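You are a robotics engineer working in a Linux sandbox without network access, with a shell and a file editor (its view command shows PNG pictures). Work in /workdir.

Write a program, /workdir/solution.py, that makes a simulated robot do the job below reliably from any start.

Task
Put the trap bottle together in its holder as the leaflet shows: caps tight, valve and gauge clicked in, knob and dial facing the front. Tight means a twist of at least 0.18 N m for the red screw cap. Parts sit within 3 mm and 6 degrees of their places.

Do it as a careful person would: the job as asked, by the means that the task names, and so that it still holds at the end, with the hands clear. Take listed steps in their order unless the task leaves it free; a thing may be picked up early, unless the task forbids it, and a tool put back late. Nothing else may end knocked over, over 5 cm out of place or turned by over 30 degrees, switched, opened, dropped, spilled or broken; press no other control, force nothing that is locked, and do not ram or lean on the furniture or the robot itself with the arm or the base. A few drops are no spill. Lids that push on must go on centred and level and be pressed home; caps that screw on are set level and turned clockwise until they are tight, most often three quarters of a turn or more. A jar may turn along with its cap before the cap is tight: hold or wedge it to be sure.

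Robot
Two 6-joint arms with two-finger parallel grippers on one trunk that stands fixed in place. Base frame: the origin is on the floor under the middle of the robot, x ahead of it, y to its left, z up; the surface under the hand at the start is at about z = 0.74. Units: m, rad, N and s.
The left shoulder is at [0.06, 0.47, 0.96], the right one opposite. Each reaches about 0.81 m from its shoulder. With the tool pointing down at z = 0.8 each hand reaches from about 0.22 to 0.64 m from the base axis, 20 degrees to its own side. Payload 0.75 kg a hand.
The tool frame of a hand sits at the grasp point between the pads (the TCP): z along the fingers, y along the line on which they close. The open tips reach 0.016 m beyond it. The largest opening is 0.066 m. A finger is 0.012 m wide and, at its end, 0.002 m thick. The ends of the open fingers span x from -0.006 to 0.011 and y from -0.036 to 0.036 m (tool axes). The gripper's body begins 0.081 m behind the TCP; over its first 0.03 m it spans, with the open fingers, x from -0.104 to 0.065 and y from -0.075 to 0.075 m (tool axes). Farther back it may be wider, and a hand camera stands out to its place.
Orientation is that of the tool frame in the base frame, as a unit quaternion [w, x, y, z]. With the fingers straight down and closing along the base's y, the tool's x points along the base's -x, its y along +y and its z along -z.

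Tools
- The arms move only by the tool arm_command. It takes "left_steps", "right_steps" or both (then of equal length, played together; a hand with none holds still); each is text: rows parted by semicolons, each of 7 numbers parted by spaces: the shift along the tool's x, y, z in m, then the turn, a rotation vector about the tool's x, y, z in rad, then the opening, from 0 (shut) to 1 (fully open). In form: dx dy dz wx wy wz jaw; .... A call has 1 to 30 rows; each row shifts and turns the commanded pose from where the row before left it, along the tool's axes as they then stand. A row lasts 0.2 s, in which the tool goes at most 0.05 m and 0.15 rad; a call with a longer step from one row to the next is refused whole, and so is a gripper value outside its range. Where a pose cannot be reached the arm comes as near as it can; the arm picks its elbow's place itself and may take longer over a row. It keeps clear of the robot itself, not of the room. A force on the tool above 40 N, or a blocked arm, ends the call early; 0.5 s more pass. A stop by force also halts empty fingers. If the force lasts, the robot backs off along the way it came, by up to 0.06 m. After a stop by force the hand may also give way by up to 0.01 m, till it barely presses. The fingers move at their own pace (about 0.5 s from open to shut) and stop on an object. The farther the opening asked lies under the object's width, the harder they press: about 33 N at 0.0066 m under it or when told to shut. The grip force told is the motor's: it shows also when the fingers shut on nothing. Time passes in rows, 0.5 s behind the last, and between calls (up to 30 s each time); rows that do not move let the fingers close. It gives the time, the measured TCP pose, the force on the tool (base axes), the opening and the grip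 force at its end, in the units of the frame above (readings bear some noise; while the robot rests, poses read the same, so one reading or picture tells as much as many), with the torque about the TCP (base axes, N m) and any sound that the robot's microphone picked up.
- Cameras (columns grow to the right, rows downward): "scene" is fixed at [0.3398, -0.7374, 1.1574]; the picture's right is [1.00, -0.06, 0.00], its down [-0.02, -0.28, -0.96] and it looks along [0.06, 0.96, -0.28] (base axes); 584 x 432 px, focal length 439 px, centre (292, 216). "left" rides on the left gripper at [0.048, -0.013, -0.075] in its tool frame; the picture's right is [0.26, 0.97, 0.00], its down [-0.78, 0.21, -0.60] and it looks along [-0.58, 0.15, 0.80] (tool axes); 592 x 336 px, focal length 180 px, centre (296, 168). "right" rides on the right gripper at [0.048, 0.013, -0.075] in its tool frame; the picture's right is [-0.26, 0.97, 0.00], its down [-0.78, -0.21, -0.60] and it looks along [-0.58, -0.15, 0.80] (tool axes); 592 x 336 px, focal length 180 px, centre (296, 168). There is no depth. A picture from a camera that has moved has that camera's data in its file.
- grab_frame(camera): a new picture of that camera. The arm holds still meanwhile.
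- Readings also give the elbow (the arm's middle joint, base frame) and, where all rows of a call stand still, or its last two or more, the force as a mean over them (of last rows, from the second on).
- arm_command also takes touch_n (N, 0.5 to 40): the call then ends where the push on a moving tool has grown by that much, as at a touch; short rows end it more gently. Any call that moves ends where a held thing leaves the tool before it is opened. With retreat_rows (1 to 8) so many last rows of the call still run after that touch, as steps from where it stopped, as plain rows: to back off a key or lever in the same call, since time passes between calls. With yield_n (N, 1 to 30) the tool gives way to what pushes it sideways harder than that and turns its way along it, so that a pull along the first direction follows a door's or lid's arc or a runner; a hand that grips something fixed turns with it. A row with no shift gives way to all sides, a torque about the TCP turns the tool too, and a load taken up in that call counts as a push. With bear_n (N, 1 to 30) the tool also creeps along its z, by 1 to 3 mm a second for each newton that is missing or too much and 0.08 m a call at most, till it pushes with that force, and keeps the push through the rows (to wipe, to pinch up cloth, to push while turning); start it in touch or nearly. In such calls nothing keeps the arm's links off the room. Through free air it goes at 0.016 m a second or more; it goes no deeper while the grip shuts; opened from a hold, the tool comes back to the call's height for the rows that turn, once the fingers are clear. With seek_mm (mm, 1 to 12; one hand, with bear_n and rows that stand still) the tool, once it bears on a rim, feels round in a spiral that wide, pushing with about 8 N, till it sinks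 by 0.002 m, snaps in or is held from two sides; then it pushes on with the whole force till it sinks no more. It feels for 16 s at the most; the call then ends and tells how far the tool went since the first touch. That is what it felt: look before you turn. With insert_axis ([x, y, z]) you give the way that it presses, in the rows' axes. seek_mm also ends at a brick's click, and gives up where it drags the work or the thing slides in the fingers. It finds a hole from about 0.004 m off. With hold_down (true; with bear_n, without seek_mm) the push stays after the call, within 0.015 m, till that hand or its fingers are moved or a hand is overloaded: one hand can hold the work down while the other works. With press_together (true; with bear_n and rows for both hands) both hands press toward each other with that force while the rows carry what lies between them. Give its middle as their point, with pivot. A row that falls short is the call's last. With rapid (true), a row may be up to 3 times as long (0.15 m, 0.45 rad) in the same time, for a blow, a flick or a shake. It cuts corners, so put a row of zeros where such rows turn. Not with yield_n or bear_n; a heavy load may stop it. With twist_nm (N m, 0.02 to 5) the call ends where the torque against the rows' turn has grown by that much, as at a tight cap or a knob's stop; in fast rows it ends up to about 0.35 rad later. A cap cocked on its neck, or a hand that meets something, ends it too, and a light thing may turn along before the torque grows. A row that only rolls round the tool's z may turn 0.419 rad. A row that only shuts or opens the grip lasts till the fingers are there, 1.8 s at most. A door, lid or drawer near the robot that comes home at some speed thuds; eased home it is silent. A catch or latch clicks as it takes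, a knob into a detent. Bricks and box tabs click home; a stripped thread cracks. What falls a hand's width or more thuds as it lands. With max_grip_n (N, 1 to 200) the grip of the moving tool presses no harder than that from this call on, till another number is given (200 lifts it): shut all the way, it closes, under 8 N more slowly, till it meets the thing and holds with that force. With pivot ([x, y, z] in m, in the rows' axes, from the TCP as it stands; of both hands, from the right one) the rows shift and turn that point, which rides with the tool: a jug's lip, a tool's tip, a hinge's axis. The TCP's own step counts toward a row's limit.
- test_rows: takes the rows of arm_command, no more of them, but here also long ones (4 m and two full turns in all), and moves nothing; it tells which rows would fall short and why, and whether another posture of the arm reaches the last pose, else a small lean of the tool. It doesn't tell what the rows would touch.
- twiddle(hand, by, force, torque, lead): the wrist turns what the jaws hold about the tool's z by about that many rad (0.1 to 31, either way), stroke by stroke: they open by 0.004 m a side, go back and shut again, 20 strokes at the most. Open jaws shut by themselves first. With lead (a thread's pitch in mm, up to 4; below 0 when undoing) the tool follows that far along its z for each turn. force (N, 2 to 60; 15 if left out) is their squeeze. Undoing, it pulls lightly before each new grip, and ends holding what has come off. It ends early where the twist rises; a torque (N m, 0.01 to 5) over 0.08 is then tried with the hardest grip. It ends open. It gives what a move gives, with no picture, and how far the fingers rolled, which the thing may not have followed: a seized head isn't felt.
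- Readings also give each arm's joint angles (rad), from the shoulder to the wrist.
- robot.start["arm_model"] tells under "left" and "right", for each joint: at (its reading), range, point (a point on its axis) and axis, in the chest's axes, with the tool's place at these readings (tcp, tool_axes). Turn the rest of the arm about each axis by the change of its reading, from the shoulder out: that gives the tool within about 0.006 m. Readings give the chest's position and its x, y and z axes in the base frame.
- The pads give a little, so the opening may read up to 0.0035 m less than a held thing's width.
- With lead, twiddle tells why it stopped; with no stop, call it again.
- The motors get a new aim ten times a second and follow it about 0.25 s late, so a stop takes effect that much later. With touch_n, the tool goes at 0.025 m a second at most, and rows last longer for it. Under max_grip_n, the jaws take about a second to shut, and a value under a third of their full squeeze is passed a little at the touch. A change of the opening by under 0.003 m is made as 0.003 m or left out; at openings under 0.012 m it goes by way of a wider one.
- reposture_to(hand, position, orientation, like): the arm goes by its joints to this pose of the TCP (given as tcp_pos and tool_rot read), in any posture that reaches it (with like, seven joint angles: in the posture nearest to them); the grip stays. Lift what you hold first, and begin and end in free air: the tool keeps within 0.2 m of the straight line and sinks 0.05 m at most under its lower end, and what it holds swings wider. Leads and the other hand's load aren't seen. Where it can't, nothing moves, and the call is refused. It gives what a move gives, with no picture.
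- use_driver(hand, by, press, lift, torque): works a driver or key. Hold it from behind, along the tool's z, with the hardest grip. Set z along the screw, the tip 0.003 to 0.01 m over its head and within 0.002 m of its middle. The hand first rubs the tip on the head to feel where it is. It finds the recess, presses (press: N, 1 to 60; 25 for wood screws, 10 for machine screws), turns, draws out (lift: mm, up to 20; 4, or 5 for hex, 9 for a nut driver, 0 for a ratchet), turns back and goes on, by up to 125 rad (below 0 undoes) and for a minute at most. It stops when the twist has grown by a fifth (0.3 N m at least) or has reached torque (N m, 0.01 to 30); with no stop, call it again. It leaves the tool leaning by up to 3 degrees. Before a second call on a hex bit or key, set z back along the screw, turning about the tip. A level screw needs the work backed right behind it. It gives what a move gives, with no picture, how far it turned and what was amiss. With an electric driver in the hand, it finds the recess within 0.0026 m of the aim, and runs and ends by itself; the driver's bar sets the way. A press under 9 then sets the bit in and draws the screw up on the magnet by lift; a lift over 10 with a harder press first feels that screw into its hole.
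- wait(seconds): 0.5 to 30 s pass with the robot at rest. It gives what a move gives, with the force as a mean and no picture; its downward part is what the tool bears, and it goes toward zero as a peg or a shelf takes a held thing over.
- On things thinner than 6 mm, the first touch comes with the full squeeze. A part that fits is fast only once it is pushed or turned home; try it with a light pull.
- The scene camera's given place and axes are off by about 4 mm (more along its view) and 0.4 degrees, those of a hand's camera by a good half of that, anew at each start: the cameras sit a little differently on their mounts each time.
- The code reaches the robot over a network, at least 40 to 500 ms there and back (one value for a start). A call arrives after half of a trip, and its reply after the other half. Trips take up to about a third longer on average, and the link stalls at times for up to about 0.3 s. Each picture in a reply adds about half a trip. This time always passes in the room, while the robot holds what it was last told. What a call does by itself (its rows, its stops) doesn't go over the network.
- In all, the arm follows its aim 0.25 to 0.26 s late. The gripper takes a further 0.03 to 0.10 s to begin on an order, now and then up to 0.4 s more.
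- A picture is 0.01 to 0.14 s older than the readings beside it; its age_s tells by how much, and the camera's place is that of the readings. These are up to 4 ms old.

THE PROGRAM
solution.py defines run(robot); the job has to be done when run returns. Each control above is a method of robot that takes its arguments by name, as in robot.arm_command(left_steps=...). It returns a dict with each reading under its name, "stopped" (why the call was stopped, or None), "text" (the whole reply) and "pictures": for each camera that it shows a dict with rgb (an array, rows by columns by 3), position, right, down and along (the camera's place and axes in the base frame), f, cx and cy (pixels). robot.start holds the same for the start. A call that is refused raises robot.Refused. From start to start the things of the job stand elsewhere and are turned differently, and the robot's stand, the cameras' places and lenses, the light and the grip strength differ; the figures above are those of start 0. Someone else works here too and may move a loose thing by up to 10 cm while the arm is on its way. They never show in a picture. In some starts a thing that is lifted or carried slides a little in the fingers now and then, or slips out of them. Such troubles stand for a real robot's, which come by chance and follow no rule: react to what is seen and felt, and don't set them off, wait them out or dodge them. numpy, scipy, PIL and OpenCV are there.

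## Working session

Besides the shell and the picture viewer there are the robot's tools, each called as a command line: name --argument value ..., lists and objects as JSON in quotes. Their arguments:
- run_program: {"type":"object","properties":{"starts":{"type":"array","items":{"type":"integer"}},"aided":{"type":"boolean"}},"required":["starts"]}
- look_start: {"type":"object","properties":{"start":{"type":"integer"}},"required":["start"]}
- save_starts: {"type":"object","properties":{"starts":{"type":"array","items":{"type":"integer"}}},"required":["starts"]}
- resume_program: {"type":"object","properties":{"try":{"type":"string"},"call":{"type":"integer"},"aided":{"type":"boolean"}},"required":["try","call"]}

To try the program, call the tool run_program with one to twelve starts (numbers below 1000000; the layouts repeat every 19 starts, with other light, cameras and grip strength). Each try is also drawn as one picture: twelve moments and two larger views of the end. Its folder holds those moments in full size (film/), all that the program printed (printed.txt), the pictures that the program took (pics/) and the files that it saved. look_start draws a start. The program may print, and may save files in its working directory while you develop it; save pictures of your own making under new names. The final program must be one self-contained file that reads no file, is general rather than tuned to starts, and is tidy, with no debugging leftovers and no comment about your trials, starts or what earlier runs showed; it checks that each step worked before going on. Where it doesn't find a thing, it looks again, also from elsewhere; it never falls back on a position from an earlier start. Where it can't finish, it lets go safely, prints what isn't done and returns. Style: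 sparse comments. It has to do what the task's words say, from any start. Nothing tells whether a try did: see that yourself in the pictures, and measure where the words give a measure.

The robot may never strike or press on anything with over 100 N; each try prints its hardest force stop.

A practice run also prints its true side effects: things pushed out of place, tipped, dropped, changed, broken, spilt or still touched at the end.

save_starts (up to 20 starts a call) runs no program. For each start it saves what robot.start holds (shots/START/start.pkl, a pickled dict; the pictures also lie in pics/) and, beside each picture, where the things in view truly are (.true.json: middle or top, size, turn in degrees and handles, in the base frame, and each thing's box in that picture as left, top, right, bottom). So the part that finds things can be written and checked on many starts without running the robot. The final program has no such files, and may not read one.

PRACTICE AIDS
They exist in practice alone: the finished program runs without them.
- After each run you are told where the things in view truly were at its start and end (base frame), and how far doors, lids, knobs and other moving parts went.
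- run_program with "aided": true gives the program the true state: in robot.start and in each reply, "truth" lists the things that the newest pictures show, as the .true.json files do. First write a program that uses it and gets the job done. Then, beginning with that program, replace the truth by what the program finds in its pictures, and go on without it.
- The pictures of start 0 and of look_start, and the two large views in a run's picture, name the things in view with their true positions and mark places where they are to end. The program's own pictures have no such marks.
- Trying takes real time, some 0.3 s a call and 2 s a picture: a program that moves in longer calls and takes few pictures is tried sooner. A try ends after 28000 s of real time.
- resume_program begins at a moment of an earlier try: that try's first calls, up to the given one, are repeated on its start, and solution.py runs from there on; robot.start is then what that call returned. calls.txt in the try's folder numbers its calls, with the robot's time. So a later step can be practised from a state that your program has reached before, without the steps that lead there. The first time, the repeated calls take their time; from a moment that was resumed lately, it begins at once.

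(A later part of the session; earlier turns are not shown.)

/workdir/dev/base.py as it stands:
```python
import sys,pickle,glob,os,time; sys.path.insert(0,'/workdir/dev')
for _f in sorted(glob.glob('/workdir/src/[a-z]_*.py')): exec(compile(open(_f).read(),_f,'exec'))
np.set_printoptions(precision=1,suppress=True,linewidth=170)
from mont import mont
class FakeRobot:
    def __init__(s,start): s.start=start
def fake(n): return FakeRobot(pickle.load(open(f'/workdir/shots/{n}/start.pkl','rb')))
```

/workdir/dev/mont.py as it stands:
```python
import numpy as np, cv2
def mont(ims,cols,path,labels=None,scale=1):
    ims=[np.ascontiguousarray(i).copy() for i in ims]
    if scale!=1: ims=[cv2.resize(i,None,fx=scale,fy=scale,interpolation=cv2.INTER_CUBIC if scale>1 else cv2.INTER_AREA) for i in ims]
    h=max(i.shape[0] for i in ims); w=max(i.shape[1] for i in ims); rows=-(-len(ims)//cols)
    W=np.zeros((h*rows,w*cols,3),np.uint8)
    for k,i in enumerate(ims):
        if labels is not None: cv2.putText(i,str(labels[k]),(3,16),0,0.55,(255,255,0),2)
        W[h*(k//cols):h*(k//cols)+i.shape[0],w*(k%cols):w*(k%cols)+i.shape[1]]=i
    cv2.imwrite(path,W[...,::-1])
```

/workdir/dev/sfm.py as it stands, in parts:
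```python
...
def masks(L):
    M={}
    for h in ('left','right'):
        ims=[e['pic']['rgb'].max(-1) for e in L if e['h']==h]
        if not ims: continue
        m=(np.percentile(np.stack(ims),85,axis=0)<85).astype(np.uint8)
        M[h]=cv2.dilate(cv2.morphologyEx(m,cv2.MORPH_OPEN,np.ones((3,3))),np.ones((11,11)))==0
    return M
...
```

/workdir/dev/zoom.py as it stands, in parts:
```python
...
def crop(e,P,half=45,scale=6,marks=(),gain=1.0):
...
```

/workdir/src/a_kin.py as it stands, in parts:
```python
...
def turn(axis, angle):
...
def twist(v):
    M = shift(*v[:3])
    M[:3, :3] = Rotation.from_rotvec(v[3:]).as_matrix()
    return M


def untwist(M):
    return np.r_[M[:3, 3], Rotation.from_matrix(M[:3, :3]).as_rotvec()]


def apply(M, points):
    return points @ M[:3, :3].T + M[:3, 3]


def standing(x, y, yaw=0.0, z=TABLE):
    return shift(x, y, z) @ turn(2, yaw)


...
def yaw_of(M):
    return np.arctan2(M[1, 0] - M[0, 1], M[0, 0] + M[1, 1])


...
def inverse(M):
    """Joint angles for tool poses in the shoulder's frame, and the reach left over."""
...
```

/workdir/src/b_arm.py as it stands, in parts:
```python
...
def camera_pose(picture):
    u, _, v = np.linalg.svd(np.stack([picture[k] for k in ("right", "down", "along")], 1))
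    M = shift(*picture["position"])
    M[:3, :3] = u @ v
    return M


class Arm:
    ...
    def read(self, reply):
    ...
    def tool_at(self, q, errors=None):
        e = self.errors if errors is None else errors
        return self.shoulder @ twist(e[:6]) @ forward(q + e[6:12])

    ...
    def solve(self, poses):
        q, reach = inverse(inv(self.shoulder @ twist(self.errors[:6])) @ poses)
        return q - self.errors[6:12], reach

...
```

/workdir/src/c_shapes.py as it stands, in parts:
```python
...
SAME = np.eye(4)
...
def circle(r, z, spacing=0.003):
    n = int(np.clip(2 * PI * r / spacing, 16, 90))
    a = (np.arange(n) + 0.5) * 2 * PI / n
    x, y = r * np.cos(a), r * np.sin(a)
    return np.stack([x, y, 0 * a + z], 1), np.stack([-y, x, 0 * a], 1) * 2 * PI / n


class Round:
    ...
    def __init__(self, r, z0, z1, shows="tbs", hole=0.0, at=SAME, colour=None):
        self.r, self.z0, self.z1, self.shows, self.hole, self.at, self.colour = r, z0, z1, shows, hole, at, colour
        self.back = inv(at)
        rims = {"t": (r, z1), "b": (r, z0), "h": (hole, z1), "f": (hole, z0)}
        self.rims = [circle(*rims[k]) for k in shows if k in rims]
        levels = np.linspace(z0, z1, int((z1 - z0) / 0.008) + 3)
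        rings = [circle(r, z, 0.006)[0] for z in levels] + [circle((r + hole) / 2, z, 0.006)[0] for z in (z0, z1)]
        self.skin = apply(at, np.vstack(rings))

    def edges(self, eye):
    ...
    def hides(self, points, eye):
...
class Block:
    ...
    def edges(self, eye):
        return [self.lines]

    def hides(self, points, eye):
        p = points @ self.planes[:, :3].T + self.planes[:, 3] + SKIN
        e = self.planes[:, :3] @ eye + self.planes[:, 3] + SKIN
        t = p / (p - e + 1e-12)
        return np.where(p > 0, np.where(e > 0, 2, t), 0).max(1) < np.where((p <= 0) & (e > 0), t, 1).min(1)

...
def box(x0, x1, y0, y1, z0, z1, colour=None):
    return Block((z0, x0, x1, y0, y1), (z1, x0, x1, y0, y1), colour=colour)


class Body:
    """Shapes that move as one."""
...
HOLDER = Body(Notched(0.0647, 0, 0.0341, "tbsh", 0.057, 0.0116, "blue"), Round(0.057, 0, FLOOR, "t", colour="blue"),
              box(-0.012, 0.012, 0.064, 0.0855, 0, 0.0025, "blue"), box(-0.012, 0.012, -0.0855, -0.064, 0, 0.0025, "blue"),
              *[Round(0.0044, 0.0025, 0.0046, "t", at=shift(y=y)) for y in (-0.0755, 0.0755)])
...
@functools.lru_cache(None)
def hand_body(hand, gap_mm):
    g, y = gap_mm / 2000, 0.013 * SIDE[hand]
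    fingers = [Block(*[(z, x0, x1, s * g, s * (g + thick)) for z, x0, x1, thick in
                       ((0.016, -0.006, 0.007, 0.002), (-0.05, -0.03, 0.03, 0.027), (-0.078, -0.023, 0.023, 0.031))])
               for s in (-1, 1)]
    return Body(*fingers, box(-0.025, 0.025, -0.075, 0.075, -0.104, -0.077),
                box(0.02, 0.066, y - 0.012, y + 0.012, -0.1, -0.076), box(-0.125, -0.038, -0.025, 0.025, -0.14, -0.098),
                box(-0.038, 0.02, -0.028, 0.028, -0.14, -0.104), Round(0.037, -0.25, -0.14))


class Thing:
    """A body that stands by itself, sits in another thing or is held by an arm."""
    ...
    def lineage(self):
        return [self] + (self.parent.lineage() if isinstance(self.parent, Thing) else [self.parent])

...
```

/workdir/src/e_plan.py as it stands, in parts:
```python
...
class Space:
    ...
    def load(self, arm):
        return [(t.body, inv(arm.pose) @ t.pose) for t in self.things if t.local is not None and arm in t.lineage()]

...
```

run_program --starts '[0,1,2,3,4,5]' --aided true

```text
start 0: the program ran to its end; ended at 106 s after 47 calls; force stops 0; side effects: none; picture: runs/022_start0/film.png
truly, at the start (base frame, m): three-neck bottle middle [0.486, -0.144, 0.81], turned 141.0 degrees; long dip tube middle [0.581, 0.229, 0.833], turned -95.0 degrees; short outlet tube middle [0.577, 0.177, 0.876], turned -95.0 degrees; red screw cap middle [0.328, 0.199, 0.749], turned -49.0 degrees; red screw cap middle [0.393, 0.218, 0.749], turned -49.0 degrees; vent valve middle [0.305, -0.025, 0.782], turned -97.0 degrees; vacuum gauge middle [0.305, -0.091, 0.789], turned -97.0 degrees; fitting block middle [0.309, -0.061, 0.753], turned -97.0 degrees; yellow vial middle [0.46, 0.815,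 0.774], turned -90.0 degrees; blue vial middle [0.512, 0.815, 0.774], turned -90.0 degrees; orange lead middle [0.359, -0.302, 0.743]; orange plug middle [0.451, -0.279, 0.746], turned 90.0 degrees; tap block middle [0.538, 0.75, 0.749], turned -90.0 degrees; cartridge block middle [0.538, 0.685, 0.749], turned -90.0 degrees; vial block middle [0.538, 0.815, 0.749], turned -90.0 degrees; red vial middle [0.564, 0.815, 0.774], turned -90.0 degrees
truly, at the end (base frame, m): three-neck bottle middle [0.486, -0.144, 0.81], turned 141.0 degrees; long dip tube middle [0.581, 0.229, 0.833], turned -95.0 degrees; short outlet tube middle [0.577, 0.177, 0.876], turned -95.0 degrees; red screw cap middle [0.393, 0.218, 0.749], turned -49.0 degrees; vent valve middle [0.305, -0.025, 0.782], turned -97.0 degrees; vacuum gauge middle [0.305, -0.091, 0.789], turned -97.0 degrees; orange lead middle [0.359, -0.492, 0.743]; orange plug middle [0.451, -0.516, 0.746], turned 90.0 degrees; orange plug middle [0.451, -0.469, 0.746], turned 90.0 degrees; orange lead middle [0.359, -0.397, 0.743]; orange plug middle [0.451, -0.421, 0.746], turned 90.0 degrees; orange plug middle [0.451, -0.374, 0.746], turned 90.0 degrees; cartridge block middle [0.538, 0.685, 0.749], turned -90.0 degrees; orange lead middle [0.359, -0.302, 0.743]; orange plug middle [0.451, -0.326, 0.746], turned 90.0 degrees; yellow vial middle [0.46, 0.815, 0.774], turned -90.0 degrees
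105.7 124.46778583526611

start 1: the program ran to its end; ended at 113 s after 47 calls; force stops 0; side effects: none; picture: runs/022_start1/film.png
truly, at the start (base frame, m): three-neck bottle middle [0.486, -0.099, 0.81], turned 137.0 degrees; long dip tube middle [0.504, 0.303, 0.833], turned -58.0 degrees; short outlet tube middle [0.532, 0.259, 0.876], turned -58.0 degrees; red screw cap middle [0.395, 0.331, 0.749], turned -144.0 degrees; red screw cap middle [0.407, 0.212, 0.749], turned 112.0 degrees; vent valve middle [0.304, 0.017, 0.782], turned -86.0 degrees; vacuum gauge middle [0.316, -0.047, 0.789], turned -86.0 degrees; tube stand middle [0.518, 0.281, 0.806], turned -58.0 degrees; fitting block middle [0.314, -0.017, 0.753], turned -86.0 degrees; orange lead middle [0.359, -0.302, 0.743]; orange plug middle [0.451, -0.279, 0.746], turned 90.0 degrees; orange plug middle [0.451, -0.326, 0.746], turned 90.0 degrees
truly, at the end (base frame, m): three-neck bottle middle [0.486, -0.099, 0.81], turned 137.0 degrees; long dip tube middle [0.504, 0.303, 0.833], turned -58.0 degrees; short outlet tube middle [0.532, 0.259, 0.876], turned -58.0 degrees; red screw cap middle [0.395, 0.331, 0.749], turned -144.0 degrees; red screw cap middle [0.407, 0.212, 0.749], turned 112.0 degrees; vent valve middle [0.304, 0.017, 0.782], turned -86.0 degrees; vacuum gauge middle [0.316, -0.047, 0.789], turned -86.0 degrees; orange lead middle [0.359, -0.492, 0.743]; orange plug middle [0.451, -0.516, 0.746], turned 90.0 degrees; orange plug middle [0.451, -0.469, 0.746], turned 90.0 degrees; orange lead middle [0.359, -0.397, 0.743]; orange plug middle [0.451, -0.421, 0.746], turned 90.0 degrees; orange plug middle [0.451, -0.374, 0.746], turned 90.0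 degrees; orange lead middle [0.359, -0.302, 0.743]; orange plug middle [0.451, -0.326, 0.746], turned 90.0 degrees; cartridge block middle [0.538, 0.685, 0.749], turned -90.0 degrees
113.2 139.7227783203125

start 2: the program ran to its end; ended at 117 s after 47 calls; force stops 0; side effects: none; picture: runs/022_start2/film.png
truly, at the start (base frame, m): three-neck bottle middle [0.599, -0.196, 0.81], turned 170.0 degrees; long dip tube middle [0.516, 0.191, 0.833], turned -85.0 degrees; short outlet tube middle [0.521, 0.139, 0.876], turned -85.0 degrees; red screw cap middle [0.404, 0.186, 0.749], turned -126.0 degrees; red screw cap middle [0.36, 0.005, 0.749], turned -18.0 degrees; vent valve middle [0.337, -0.096, 0.782], turned -87.0 degrees; vacuum gauge middle [0.348, -0.161, 0.789], turned -87.0 degrees; yellow vial middle [0.51, 0.715, 0.774], turned -90.0 degrees; blue vial middle [0.562, 0.715, 0.774], turned -90.0 degrees; vial block middle [0.588, 0.715, 0.749], turned -90.0 degrees; tap block middle [0.588, 0.65, 0.749], turned -90.0 degrees; red vial middle [0.614, 0.715, 0.774], turned -90.0 degrees; cartridge block middle [0.588, 0.585, 0.749], turned -90.0 degrees; valve part block middle [0.498, 0.9, 0.749], turned -90.0 degrees; fitting block middle [0.347, -0.131, 0.753], turned -87.0 degrees; green vial middle [0.666, 0.715, 0.774], turned -90.0 degrees
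truly, at the end (base frame, m): three-neck bottle middle [0.599, -0.196, 0.81], turned 170.0 degrees; long dip tube middle [0.516, 0.191, 0.833], turned -85.0 degrees; short outlet tube middle [0.521, 0.139, 0.876], turned -85.0 degrees; red screw cap middle [0.404, 0.186, 0.749], turned -126.0 degrees; red screw cap middle [0.36, 0.005, 0.749], turned -18.0 degrees; vent valve middle [0.337, -0.096, 0.782], turned -87.0 degrees; vacuum gauge middle [0.348, -0.161, 0.789], turned -87.0 degrees; orange lead middle [0.409, -0.592, 0.743]; orange lead middle [0.409, -0.497, 0.743]; orange lead middle [0.409, -0.402, 0.743]; orange plug middle [0.501, -0.569, 0.746], turned 90.0 degrees; orange plug middle [0.501, -0.52, 0.746], turned 90.0 degrees; orange plug middle [0.501, -0.615, 0.746], turned 90.0 degrees; orange plug middle [0.501, -0.474, 0.746], turned 90.0 degrees; yellow vial middle [0.51, 0.715, 0.774], turned -90.0 degrees; orange plug middle [0.501, -0.425, 0.746], turned 90.0 degrees
116.4 145.94359278678894

start 3: the program ran to its end; ended at 113 s after 47 calls; force stops 0; side effects: none; picture: runs/022_start3/film.png
truly, at the start (base frame, m): three-neck bottle middle [0.504, -0.19, 0.81], turned 75.0 degrees; long dip tube middle [0.568, 0.136, 0.833], turned -67.0 degrees; short outlet tube middle [0.588, 0.088, 0.876], turned -67.0 degrees; red screw cap middle [0.477, 0.236, 0.749], turned 33.0 degrees; red screw cap middle [0.374, 0.08, 0.749], turned -108.0 degrees; vent valve middle [0.31, -0.122, 0.782], turned -91.0 degrees; vacuum gauge middle [0.316, -0.188, 0.789], turned -91.0 degrees; fitting block middle [0.317, -0.158, 0.753], turned -91.0 degrees; yellow vial middle [0.46, 0.765, 0.774], turned -90.0 degrees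; blue vial middle [0.512, 0.765, 0.774], turned -90.0 degrees; tap block middle [0.538, 0.7, 0.749], turned -90.0 degrees; red vial middle [0.564, 0.765, 0.774], turned -90.0 degrees; cartridge block middle [0.538, 0.635, 0.749], turned -90.0 degrees; vial block middle [0.538, 0.765, 0.749], turned -90.0 degrees; orange lead middle [0.359, -0.352, 0.743]; orange plug middle [0.451, -0.329, 0.746], turned 90.0 degrees
truly, at the end (base frame, m): three-neck bottle middle [0.504, -0.19, 0.81], turned 75.0 degrees; long dip tube middle [0.568, 0.136, 0.833], turned -67.0 degrees; short outlet tube middle [0.588, 0.088, 0.876], turned -67.0 degrees; red screw cap middle [0.477, 0.236, 0.749], turned 33.0 degrees; red screw cap middle [0.374, 0.08, 0.749], turned -108.0 degrees; vent valve middle [0.31, -0.122, 0.782], turned -91.0 degrees; vacuum gauge middle [0.316, -0.188, 0.789], turned -91.0 degrees; orange lead middle [0.359, -0.542, 0.743]; orange lead middle [0.359, -0.447, 0.743]; orange plug middle [0.451, -0.565, 0.746], turned 90.0 degrees; orange plug middle [0.451, -0.519, 0.746], turned 90.0 degrees; orange plug middle [0.451, -0.47, 0.746], turned 90.0 degrees; orange plug middle [0.451, -0.424, 0.746], turned 90.0 degrees; orange lead middle [0.359, -0.352, 0.743]; orange plug middle [0.451, -0.375, 0.746], turned 90.0 degrees; orange plug middle [0.451, -0.329, 0.746], turned 90.0 degrees
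112.8 136.88910818099976

start 4: the program ran to its end; ended at 104 s after 47 calls; force stops 0; side effects: none; picture: runs/022_start4/film.png
truly, at the start (base frame, m): three-neck bottle middle [0.586, -0.018, 0.81], turned 53.0 degrees; long dip tube middle [0.633, 0.322, 0.833], turned -114.0 degrees; short outlet tube middle [0.611, 0.275, 0.876], turned -114.0 degrees; red screw cap middle [0.436, 0.422, 0.749], turned -99.0 degrees; red screw cap middle [0.467, 0.324, 0.749], turned -103.0 degrees; vent valve middle [0.376, 0.096, 0.782], turned -106.0 degrees; vacuum gauge middle [0.366, 0.031, 0.789], turned -106.0 degrees; fitting block middle [0.374, 0.06, 0.753], turned -106.0 degrees; orange lead middle [0.409, -0.202, 0.743]; orange plug middle [0.501, -0.179, 0.746], turned 90.0 degrees; orange plug middle [0.501, -0.226, 0.746], turned 90.0 degrees; orange lead middle [0.409, -0.297, 0.743]; orange plug middle [0.501, -0.274, 0.746], turned 90.0 degrees; tube stand middle [0.622, 0.299, 0.806], turned -114.0 degrees; orange plug middle [0.501, -0.321, 0.746], turned 90.0 degrees
truly, at the end (base frame, m): three-neck bottle middle [0.586, -0.018, 0.81], turned 53.0 degrees; long dip tube middle [0.633, 0.322, 0.833], turned -114.0 degrees; short outlet tube middle [0.611, 0.275, 0.876], turned -114.0 degrees; red screw cap middle [0.436, 0.422, 0.749], turned -99.0 degrees; red screw cap middle [0.467, 0.324, 0.749], turned -103.0 degrees; vent valve middle [0.376, 0.096, 0.782], turned -106.0 degrees; vacuum gauge middle [0.366, 0.031, 0.789], turned -106.0 degrees; orange lead middle [0.409, -0.392, 0.743]; orange plug middle [0.501, -0.416, 0.746], turned 90.0 degrees; orange plug middle [0.501, -0.369, 0.746], turned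 90.0 degrees; orange lead middle [0.409, -0.297, 0.743]; orange plug middle [0.501, -0.321, 0.746], turned 90.0 degrees; new diaphragm middle [0.437, -0.86, 0.758], turned -90.0 degrees; orange plug middle [0.501, -0.274, 0.746], turned 90.0 degrees
103.6 123.31603288650513

start 5: the program ran to its end; ended at 103 s after 47 calls; force stops 0; side effects: none; picture: runs/022_start5/film.png
truly, at the start (base frame, m): three-neck bottle middle [0.484, -0.227, 0.81], turned -2.0 degrees; long dip tube middle [0.571, 0.114, 0.833], turned -78.0 degrees; short outlet tube middle [0.582, 0.064, 0.876], turned -78.0 degrees; red screw cap middle [0.452, 0.202, 0.749], turned 38.0 degrees; red screw cap middle [0.349, 0.12, 0.749], turned -97.0 degrees; vent valve middle [0.291, -0.027, 0.782], turned -85.0 degrees; vacuum gauge middle [0.304, -0.091, 0.789], turned -85.0 degrees; fitting block middle [0.302, -0.061, 0.753], turned -85.0 degrees; tube stand middle [0.577, 0.089, 0.806], turned -78.0 degrees; orange lead middle [0.359, -0.352, 0.743]; orange plug middle [0.451, -0.329, 0.746], turned 90.0 degrees; orange plug middle [0.451, -0.376, 0.746], turned 90.0 degrees; orange plug middle [0.451, -0.424, 0.746], turned 90.0 degrees; orange lead middle [0.359, -0.447, 0.743]
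truly, at the end (base frame, m): three-neck bottle middle [0.484, -0.227, 0.81], turned -2.0 degrees; long dip tube middle [0.571, 0.114, 0.833], turned -78.0 degrees; short outlet tube middle [0.582, 0.064, 0.876], turned -78.0 degrees; red screw cap middle [0.452, 0.202, 0.749], turned 38.0 degrees; red screw cap middle [0.349, 0.12, 0.749], turned -97.0 degrees; vent valve middle [0.291, -0.027, 0.782], turned -85.0 degrees; vacuum gauge middle [0.304, -0.091, 0.789], turned -85.0 degrees; orange lead middle [0.359, -0.542, 0.743]; orange lead middle [0.359, -0.447, 0.743]; orange plug middle [0.451, -0.566, 0.746], turned 90.0 degrees; orange plug middle [0.451, -0.519, 0.746], turned 90.0 degrees; orange plug middle [0.451, -0.471, 0.746], turned 90.0 degrees; orange plug middle [0.451, -0.424, 0.746], turned 90.0 degrees; orange lead middle [0.359, -0.352, 0.743]; orange plug middle [0.451, -0.376, 0.746], turned 90.0 degrees; orange plug middle [0.451, -0.329, 0.746], turned 90.0 degrees
102.9 135.2728476524353
```

```bash
cd /workdir; python3 - <<'E'
exec(open('/workdir/dev/base.py').read())
d=pickle.load(open('runs/022_start4/survey.pkl','rb'))
mont([e['pic']['rgb'] for e in d['L']],4,'v/a.png',range(20),.8)
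print({k:v for k,v in d['L'][0]['pic'].items() if k!='rgb'})
E
```

```text
{'position': array([0.4, 0.2, 1. ]), 'right': array([ 0.4,  0.9, -0. ]), 'down': array([ 0.7, -0.3,  0.7]), 'along': array([ 0.6, -0.3, -0.8]), 'f': 179.9, 'cx': 296.0, 'cy': 168.0, 'age_s': 0.041}
```

View /workdir/v/a.png

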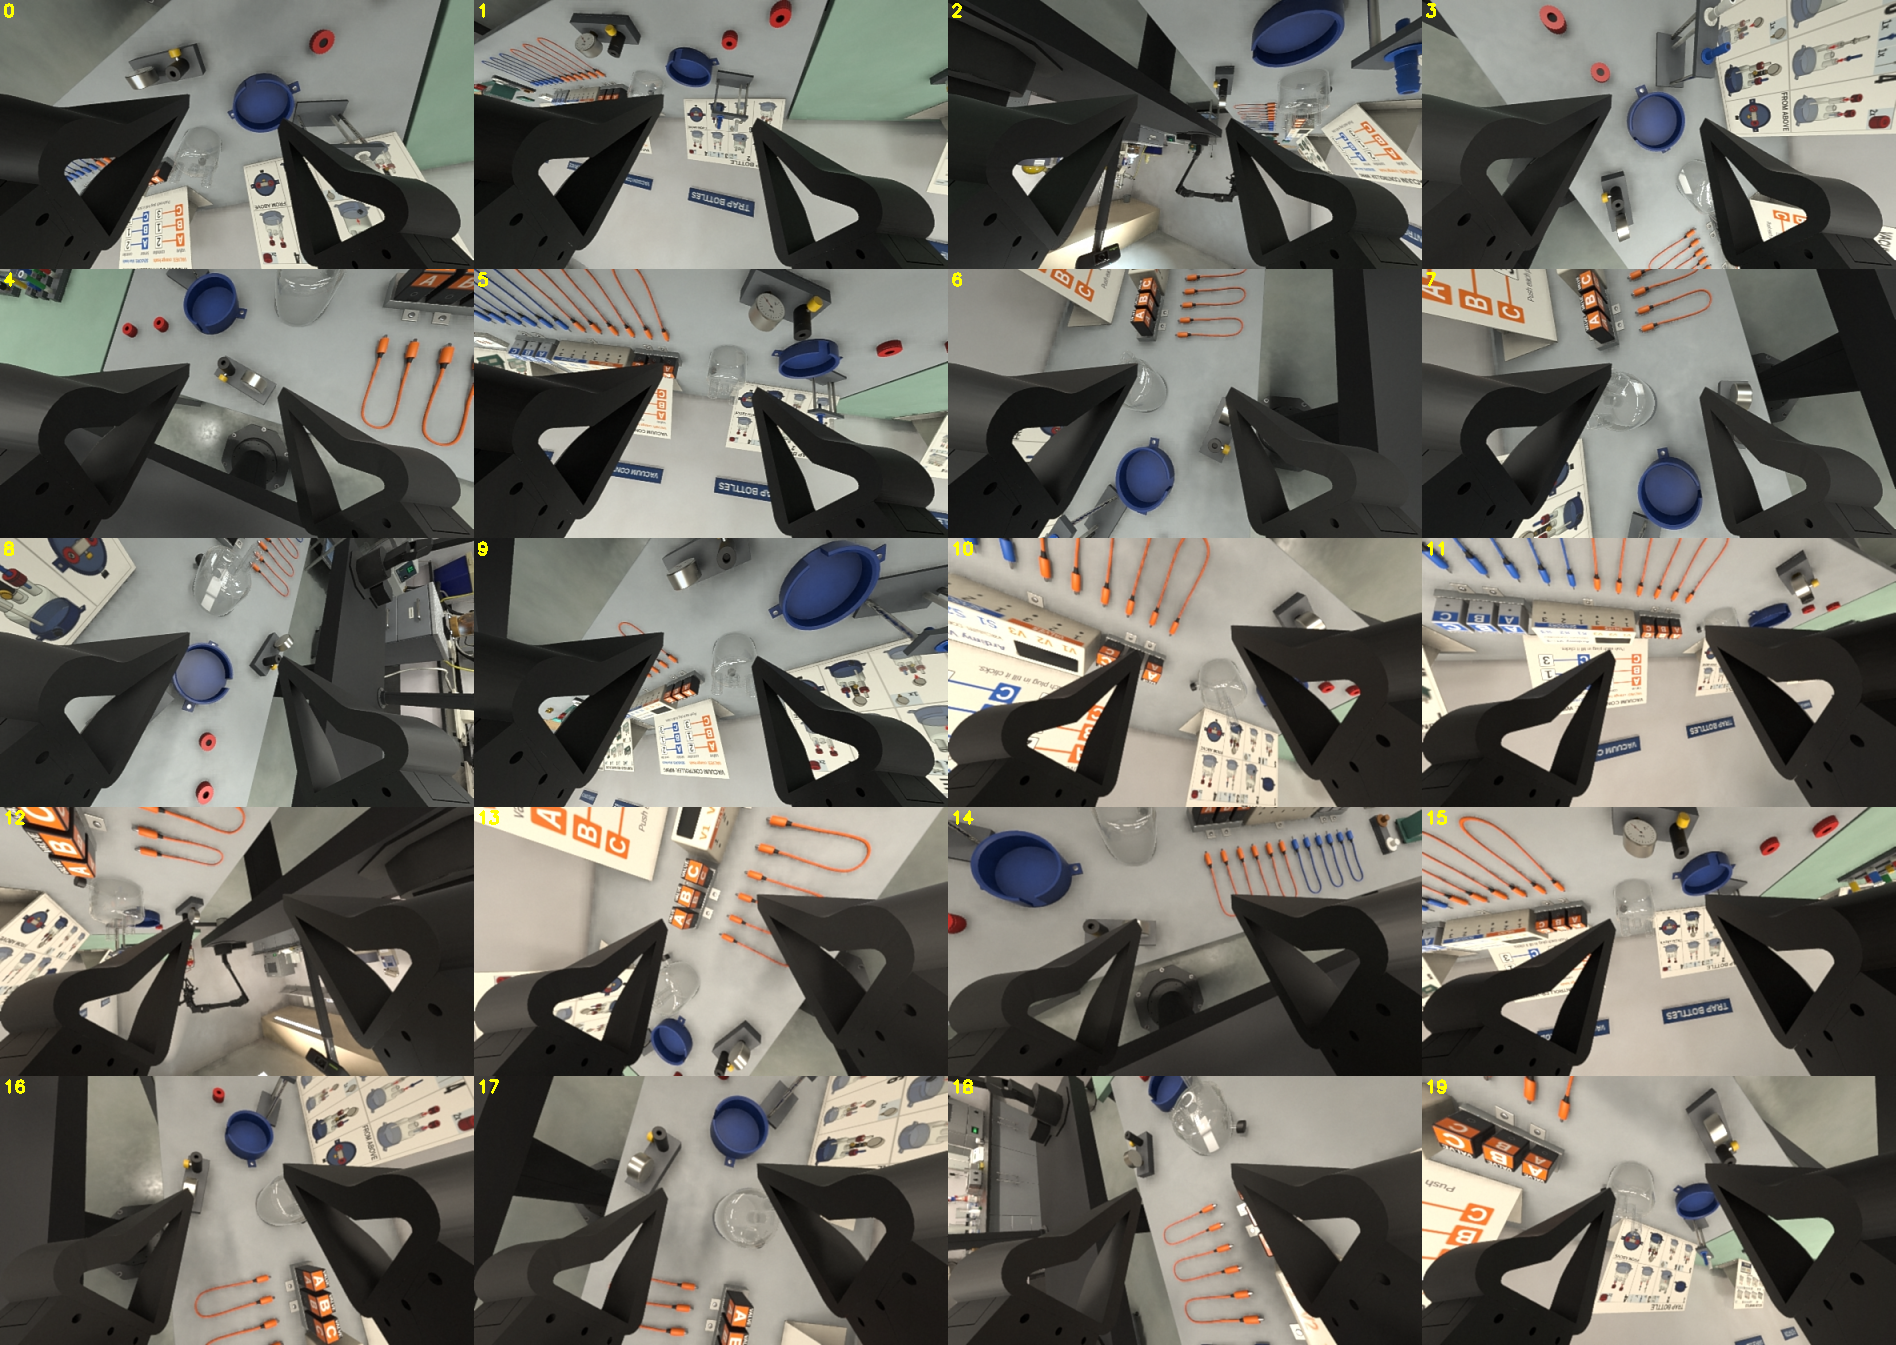

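```bash
cd /workdir; cat > src/d_sight.py <<'E'


# ---------------------------------------------------------------- pictures

BLUR = 0.6
VIEW_SIGMA = np.array([0.0004] * 3 + [0.002] * 3)


def sample(image, pixels):
    flat = np.clip(pixels - 0.5, -100, 2000).astype(np.float32).reshape(-1, 2)
    rows = np.resize(flat, (len(flat) // 1000 + 1, 1000, 2))
    values = cv2.remap(image, rows, None, cv2.INTER_LINEAR).reshape((-1,) + image.shape[2:])
    return values[:len(flat)].reshape(pixels.shape[:-1] + image.shape[2:])


def ramp(x, low, high):
    return np.clip((x - low) / (high - low), 0, 1)


class View:
    """A hand camera's picture and where the hands were."""

    def __init__(self, arm, picture, arms):
        self.arm, self.f, self.centre = arm, picture["f"], np.array([picture["cx"], picture["cy"]])
        self.hands = {a: (a.q, a.gap) for a in arms}
        self.hands[arm] = inverse(inv(arm.shoulder) @ camera_pose(picture) @ inv(arm.mount))[0], arm.gap
        self.slip = SAME
        self.update()
        rgb = cv2.GaussianBlur(picture["rgb"].astype(np.float32), (0, 0), BLUR)
        grey = rgb[(rgb.min(2) > 70) & (rgb.max(2) < 235) & (np.ptp(rgb, axis=2) < 0.3 * rgb.max(2))]
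        rgb = rgb / (np.median(grey, 0) if len(grey) > 500 else 150)
        self.size = np.array(rgb.shape[1::-1])
        self.image = np.log(rgb + 0.25).astype(np.float32)
        r, g, b = np.moveaxis(np.log(rgb + 0.08), 2, 0)
        self.masks = {"blue": ramp(b - np.maximum(r, g), 0.12, 0.3),
                      "red": ramp(r - g, 0.25, 0.5) * ramp(b - g, -0.3, -0.15),
                      "yellow": ramp(g - b, 0.3, 0.6) * ramp(g - r, -0.4, -0.28) * ramp(r - g, -0.1, 0.0),
                      "black": ramp(rgb.max(2), 0.62, 0.42), "white": ramp(rgb.min(2), 0.5, 0.9)}
        self.masks = {k: m.astype(np.float32) for k, m in self.masks.items()}

    def mounted(self, errors=None):
        return self.arm.tool_at(self.hands[self.arm][0], errors) @ self.arm.eye(errors)

    def update(self):
        self.camera = self.mounted() @ self.slip
        self.eye = self.camera[:3, 3]

    def pose(self, thing):
        """Where a thing was when the picture was taken."""
        if thing.parent is None:
            return thing.local
        if isinstance(thing.parent, Thing):
            return self.pose(thing.parent) @ thing.local
        return thing.parent.tool_at(self.hands[thing.parent][0]) @ thing.local

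    def project(self, points):
        p = (points - self.eye) @ self.camera[:3, :3]
        return p[..., :2] / np.maximum(p[..., 2:], 1e-3) * self.f + self.centre

    def shows(self, points, things=()):
        pixels = self.project(points)
        seen = ((pixels > 3) & (pixels < self.size - 3)).all(1)
        bodies = [(hand_body(a.hand, round(gap * 1000) + 1, a is self.arm), a.tool_at(q)) for a, (q, gap) in self.hands.items()]
        for body, M in bodies + [(t.body, self.pose(t)) for t in things]:
            if seen.any():
                seen[seen] = ~body.hides(apply(inv(M), points[seen]), apply(inv(M), self.eye))
        return seen

    def outline(self, thing, things):
        """A thing's visible edges: points, their pixels, normals and lengths in the picture, and which are glass."""
        M = self.pose(thing)
        points, steps, glass = thing.body.edges(apply(inv(M), self.eye))
        points, steps = apply(M, points), steps @ M[:3, :3].T
        seen = self.shows(points, things)
        points, pixels = points[seen], self.project(points[seen])
        along = (self.project(points + 0.01 * steps[seen]) - pixels) * 100
        length = norm(along, axis=1) + 1e-9
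        return points, pixels, along[:, ::-1] * [-1, 1] / length[:, None], np.minimum(length, 4), glass[seen]

    def edge_near(self, pixels, normals, reach):
        """Offset and contrast of the best edge within reach of each pixel, along its normal."""
        s = np.arange(-np.ceil(2 * reach) - 2, np.ceil(2 * reach) + 3) / 2
        profile = sample(self.image, pixels[:, None] + normals[:, None] * s[:, None])
        g, s = norm(profile[:, 2:] - profile[:, :-2], axis=-1), s[2:-2]
        peaks = np.minimum(g[:, 1:-1], 0.3) * ((g[:, 1:-1] >= g[:, 2:]) & (g[:, 1:-1] > g[:, :-2]))
        i, k = np.arange(len(g)), (np.sqrt(peaks) * np.exp(-(s / reach) ** 2)).argmax(1)
        a, b, c = g[i, k], g[i, k + 1], g[i, k + 2]
        return s[k] + np.clip(0.25 * (a - c) / np.minimum(a - 2 * b + c, -1e-6), -0.25, 0.25), peaks[i, k]

    def match(self, thing, things, reach):
        points, pixels, normals, length, glass = self.outline(thing, things)
        offset, contrast = self.edge_near(pixels, normals, reach)
        weight = length * np.where(glass, 0.5 * ramp(contrast, 0.02, 0.07), ramp(contrast, 0.03, 0.15))
        return points, normals, offset, weight


# ---------------------------------------------------------------- fitting

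def adjoint(M):
    A = np.kron(np.eye(2), M[:3, :3])
    A[:3, 3:] = np.cross(M[:3, 3], M[:3, :3].T).T
    return A


def flat(position, angle):
    """Freedom to slide and turn on a level surface."""
    return np.array([position, position, 1e-5, 1e-5, 1e-5, angle])


def fit(views, things, loose, reaches, calibrate=(), match=View.match, others=None):
    """Moves the loose things, and the errors of the arms to calibrate, till the models lie on the pictures' edges."""
    sigmas = {**loose, **{a: ARM_SIGMA for a in calibrate}, **{v: VIEW_SIGMA for v in views}}
    ends = np.cumsum([len(s) for s in sigmas.values()])
    slots = {key: slice(end - len(s), end) for (key, s), end in zip(sigmas.items(), ends)}
    prior = 1 / np.concatenate(list(sigmas.values())) ** 2
    first = {t: t.local for t in loose}
    for reach in reaches:
        blocks = []
        for view in views:
            base = np.zeros((6, len(prior)))
            base[:, slots[view]] = -adjoint(view.camera)
            if view.arm in calibrate:
                back = inv(view.mounted())
                base[:, slots[view.arm]] = -1e6 * np.transpose(
                    [untwist(view.mounted(view.arm.errors + d) @ back) for d in np.eye(18) * 1e-6])
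            for thing in things:
                points, normals, offset, weight = match(view, thing, others or things, reach)
                if weight.sum() > 1:
                    B = base.copy()
                    for t in set(thing.lineage()) & set(loose):
                        B[:, slots[t]] = adjoint(view.pose(t))
                    p = (points - view.eye) @ view.camera[:3, :3]
                    g = np.c_[normals, -(normals * p[:, :2]).sum(1) / p[:, 2]] * view.f / p[:, 2:] @ view.camera[:3, :3].T
                    blocks.append((np.c_[g, np.cross(points, g)], B, offset, weight))
        now = np.concatenate([untwist(inv(first[t]) @ t.local) for t in loose] + [a.errors for a in calibrate]
                             + [untwist(v.slip) for v in views])
        step = np.zeros(len(prior))
        for _ in range(6):
            H, pull = np.diag(prior), -prior * now
            for G, B, offset, weight in blocks:
                w = weight / (1 + ((G @ (B @ step) - offset) / (0.35 * reach)) ** 2) ** 2 / (0.7 * reach) ** 2
                H, pull = H + B.T @ (G.T * w @ G) @ B, pull + B.T @ (G.T @ (w * offset))
            step = np.linalg.solve(H, pull)
        for t in loose:
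            t.local = t.local @ twist(step[slots[t]])
        for arm in calibrate:
            arm.errors = arm.errors + step[slots[arm]]
        for view in views:
            view.slip = view.slip @ twist(step[slots[view]])
            view.update()
    spread = np.sqrt(np.diag(inv(H)))
    return {key: spread[slot] for key, slot in slots.items()}


def agreement(views, thing, things):
    """The share of a thing's visible edges that the pictures bear out, and their length in pixels."""
    good = total = 1e-9
    for view in views:
        points, pixels, normals, length, glass = view.outline(thing, things)
        offset, contrast = view.edge_near(pixels, normals, 1.5)
        good += length @ (ramp(np.abs(offset), 1.4, 0.6) * ramp(contrast * np.where(glass, 2, 1), 0.03, 0.1))
        total += length.sum()
    return good / total, total


def votes(views, colour, points, things=()):
    """The share of the views that show a colour at each point."""
    hits, counts = np.zeros(len(points)), np.full(len(points), 0.7)
    for view in views:
        seen = view.shows(points, things)
        hits[seen] += sample(view.masks[colour], view.project(points[seen]))
        counts += seen
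    return hits / counts


def peaks(views, colour, height, size, count, things=()):
    """The likeliest places on the bench for a coloured patch of some size."""
    step = max(size / 5, 0.003)
    x, y = np.meshgrid(np.arange(0.22, 0.72, step), np.arange(-0.42, 0.56, step))
    points = np.stack([x.ravel(), y.ravel(), np.full(x.size, TABLE + height)], 1)
    share = cv2.GaussianBlur(votes(views, colour, points, things).reshape(x.shape), (0, 0), 0.4 * size / step).ravel()
    found = []
    while len(found) < count and share.max() > 0.1:
        found.append(points[share.argmax()])
        share[norm(points - found[-1], axis=1) < max(1.6 * size, 0.025)] = 0
    return found


def match_blue(view, thing, things, reach):
    """Where a blue thing lies in a picture as a whole, even if that is far from where it is expected."""
    points = apply(thing.pose, thing.body.skin[::4])
    pixels, span = view.project(points), np.linspace(-4 * reach, 4 * reach, 41)
    shifts = np.stack(np.meshgrid(span, span), -1).reshape(-1, 2)
    share = sample(view.masks["blue"], pixels + shifts[:, None]).mean(1) * np.exp(-(shifts ** 2).sum(1) / (12 * reach) ** 2)
    best = shifts[share > share.max() - 0.01].mean(0)
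    weight = 30 * ramp(share.max(), 0.4, 0.8) * ramp(view.shows(points).mean(), 0.6, 0.95)
    return np.tile(points.mean(0), (2, 1)), np.eye(2), best, np.full(2, weight)
E
python3 - <<'E'
s=open('/workdir/src/c_shapes.py').read()
s=s.replace("def hand_body(hand, gap_mm):","def hand_body(hand, gap_mm, fingers_only=False):")
s=s.replace("""    return Body(*fingers, box(-0.025""","""    if fingers_only:
        return Body(*fingers)
    return Body(*fingers, box(-0.025""")
s=s.replace("""        levels = np.linspace(z0, z1, int((z1 - z0) / 0.008) + 3)
        rings = [circle(r, z, 0.006)[0] for z in levels] + [circle((r + hole) / 2, z, 0.006)[0] for z in (z0, z1)]
""","""        spacing = max(0.006, r / 5)
        rings = [circle(r, z, spacing)[0] for z in np.linspace(z0, z1, min(int((z1 - z0) / spacing) + 3, 14))]
        rings += [circle((r + hole) / 2, z, spacing)[0] for z in (z0, z1)]
""")
open('/workdir/src/c_shapes.py','w').write(s)
E
cat >> dev/base.py <<'E'
def load_survey(path):
    d=pickle.load(open(path,'rb')); R=FakeRobot(d['start']); A=[Arm(R,h) for h in ('left','right')]; V=[]; T={}
    for e in d['L']:
        for a in A: a.q,a.gap=e['arms'][a.hand]
        v=View(A[e['h']=='right'],e['pic'],A); v.rgb=e['pic']['rgb']; V.append(v)
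        for t in e['truth'] or []: T[t['name']+str(t['centre'])]=t
    return A,V,list(T.values())
def overlay(v,things,scale=1,crop=None,others=None):
    im=cv2.resize(v.rgb,None,fx=scale,fy=scale,interpolation=cv2.INTER_CUBIC)
    for t in things:
        P,px,n,l,g=v.outline(t,others or things)
        for p,gl in zip(px*scale,g):
            x,y=int(p[0]),int(p[1]); r=max(scale//3,1); im[y:y+r,x:x+r]=(255,0,255) if gl else (0,255,0)
    if crop is not None:
        c=v.project(np.array(crop[0])); h=crop[1]*scale; im=cv2.getRectSubPix(im,(2*h,2*h),(float(np.clip(c[0],0,592))*scale,float(np.clip(c[1],0,336))*scale))
    return im
def truth_pose(t):
    y=rad(t.get('yaw',90)-90); n=t['name']; c=np.array(t['centre']); f=t['foot_top_z'][0]
    off={'three-neck bottle':(.0135,0),'vent valve':(.008,.017),'vacuum gauge':(0,.011),'long dip tube':(0,.118),'short outlet tube':(0,.032)}.get(n,(0,0))
    return standing(c[0]-off[0]*np.cos(y),c[1]-off[0]*np.sin(y),y,f+off[1])
E
cat > dev/t3.py <<'E'
exec(open('/workdir/dev/base.py').read())
for s in sys.argv[1:]:
    t0=time.time(); A,V,T=load_survey(f'/workdir/runs/022_start{s}/survey.pkl')
    p=peaks(V,'blue',.02,.06,3); print(s,[x[:2]*1e3 for x in p])
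    H=Thing('holder',HOLDER,None,standing(*p[0][:2],PI))
    fit(V,[H],{H:flat(.05,1e-4)},[8,6,4,3],A,match_blue)
    for a in A: print('  ',a.errors[:3]*1e3,np.degrees(a.errors[6:12]),a.errors[12:15]*1e3)
    b=H.local; sc=[]
    for y in range(-60,61,6): H.local=b@turn(2,rad(y)); sc.append((agreement(V,H,[H])[0],y))
    print(max(sc),min(sc)); H.local=b@turn(2,rad(max(sc)[1]))
    sd=fit(V,[H],{H:flat(.05,.1)},[4,3,2.5,2,1.5,1.5],A)
    for a in A: print('  ',a.errors[:3]*1e3,np.degrees(a.errors[6:12]),a.errors[12:15]*1e3)
    print(H.local[:2,3]*1e3,np.degrees(yaw_of(H.local)),[round(agreement([v],H,[H])[0],2).item() for v in V],time.time()-t0)
mont([overlay(v,[H],3,(H.pose[:3,3],60)) for v in V],5,'/workdir/v/a.png',range(20))
E
python3 dev/t3.py 0 1 2 3 5 4
```

```text
0 [array([484.,  84.]), array([532., 168.]), array([712., -96.])]
   [-0.5  2.6 -3.1] [ 0.2  0.1 -0.   0.3 -0.1 -1.4] [-1.7 -0.8  3.3]
   [ 0.6 -2.7  1.1] [-0.3  0.3  0.2  1.3 -0.3 -1.7] [-0.8 -1.   0.7]
(np.float64(0.3854948824379211), 0) (np.float64(0.32956465407420116), 42)
   [-2.   1.7  1.6] [ 0.1 -0.1 -0.3  0.4  0.2 -1. ] [-0.2  0.9  1.4]
   [ 2.  -1.7  0.3] [-0.5  0.4 -0.3  1.7  0.6 -1.3] [ 0.1  0.4 -1.5]
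[481.3  91.9] -179.86537894457743 [0.85, 0.78, 0.79, 0.8, 0.81, 0.78, 0.81, 0.81, 0.7, 0.81, 1.0, 0.92, 0.72, 0.86, 0.44, 0.88, 0.46, 0.5, 0.42, 0.88] 3.640929937362671
1 [array([484.,  96.]), array([532., 180.]), array([580.,  96.])]
   [-1.7 -0.9 -2.9] [-0.2  0.   0.1 -0.1 -2.1 -3.4] [-2.4  0.9  1.4]
   [ 1.7  1.  -2.1] [-0.1  0.2  0.2  0.9  0.3  1.6] [0.6 0.1 0.5]
(np.float64(0.3512843151556059), 0) (np.float64(0.32743025217419847), -60)
   [-2.7  5.4  4. ] [-0.7  0.3 -0.2  0.2 -2.6 -3.4] [ 1.4  1.  -3.2]
   [ 2.7 -5.4  1.4] [ 0.1 -0.3  0.   1.   0.3  1.6] [ 1.5  2.5 -1.8]
[483.7  90.2] 179.19239764587036 [0.86, 0.87, 0.45, 0.88, 0.83, 0.85, 0.85, 0.92, 0.81, 0.86, 1.0, 0.5, 0.38, 0.28, 0.2, 0.19, 0.91, 0.94, 0.26, 0.39] 3.5910208225250244
2 [array([532., -24.]), array([628., -24.]), array([532.,  72.])]
   [ 0.3  3.1 -3. ] [ 0.4  0.1 -0.8 -0.7  1.1  1.5] [-3.1  0.3  3.6]
   [-0.3 -3.1 -2.8] [-0.3  0.3 -0.3  3.5 -2.1  1.3] [-3.4  2.   3.9]
(np.float64(0.3856372404181422), 0) (np.float64(0.33550536054023183), 60)
   [1.1 4.  2.3] [ 0.8  0.3 -0.1 -1.1  0.7  0.7] [-1.6 -0.4  0.3]
   [-1.2 -4.1  1.6] [-0.5 -0.1 -0.4  4.3 -2.5  0.7] [ 1.3  3.2 -0.8]
[534.8  -2.3] -179.4234761856408 [0.89, 0.84, 0.7, 0.79, 0.86, 0.91, 0.94, 0.96, 0.85, 0.9, 0.89, 0.92, 0.84, 0.87, 0.87, 0.9, 0.95, 0.97, 0.9, 0.87] 3.372271776199341
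3 [array([484.,  48.]), array([484., -48.]), array([712., -72.])]
   [-6.4 -0.4  0.9] [-0.7  0.2 -0.3  0.6 -1.2 -0.2] [-2.1 -1.7  0.6]
   [ 6.4  0.5 -5.2] [-0.7 -0.1 -0.6  2.   1.1 -1.8] [-1.9 -0.5  2. ]
(np.float64(0.3737736701793873), 6) (np.float64(0.3165495402295517), 54)
   [-4.1  3.8  0.4] [-0.5 -0.3 -0.5  0.4 -1.3 -0.2] [ 1.7 -1.1 -1.2]
   [ 4.1 -3.8  7.2] [-0.4 -0.1 -0.1  2.2  0.5 -0.8] [ 2.9  1.8 -3.1]
[483.3  42.7] -179.42935122584285 [0.84, 0.53, 0.48, 0.85, 0.84, 0.81, 0.52, 0.46, 0.59, 0.49, 0.84, 0.71, 0.59, 0.75, 0.37, 0.78, 0.74, 0.61, 0.72, 0.8] 3.1965394020080566
5 [array([484.,  48.]), array([472., -48.]), array([712., -36.])]
   [-2.   2.5 -1.6] [ 0.1 -0.1 -0.5  0.6 -1.2 -0.2] [-0.6 -0.8  2.7]
   [ 2.  -2.5 -1.2] [-0.5 -0.3 -0.6  0.   0.7 -1. ] [0.4 0.6 2.7]
(np.float64(0.382084357992104), 6) (np.float64(0.3316894526962122), 54)
   [-3.5 -0.4 -0. ] [-0.  -0.1 -0.6  0.5 -1.6  0.7] [ 1.3 -0.5 -2.9]
   [3.5 0.4 4.8] [-0.7  0.  -0.1  0.5  0.7  0. ] [-0.1  1.  -1. ]
[488.   39.3] -177.19785586876696 [0.49, 0.89, 0.27, 0.44, 0.39, 0.85, 0.58, 0.67, 0.71, 0.37, 0.76, 0.77, 0.64, 0.38, 0.4, 0.55, 0.46, 0.54, 0.76, 0.79] 3.268109083175659
4 [array([520., 192.]), array([616., 192.]), array([568., 276.])]
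   [0.6 1.3 1.1] [ 0.2  0.2 -0.2 -1.2 -0.7  3.7] [-1.4  1.1  4.8]
   [-0.7 -1.3 -3.2] [-0.   0.3 -0.4 -0.5 -0.9 -1.2] [-1.9 -1.1  2.6]
(np.float64(0.3473889803510522), 0) (np.float64(0.3016323733723633), 54)
   [0.9 1.7 1.1] [ 0.3 -0.  -0.1 -1.3 -0.4  3.8] [1.3 0.6 1.7]
   [-0.9 -1.7  5.1] [-0.1 -0.1 -0.7 -0.2 -0.3 -1.7] [-0.5 -1.4 -1.7]
[534.9 188.5] 179.85045040617652 [0.91, 0.92, 0.38, 0.96, 0.84, 0.92, 0.91, 0.95, 0.85, 0.44, 1.0, 0.86, 0.63, 0.87, 0.35, 0.85, 0.87, 0.83, 0.4, 0.88] 3.2074410915374756
```

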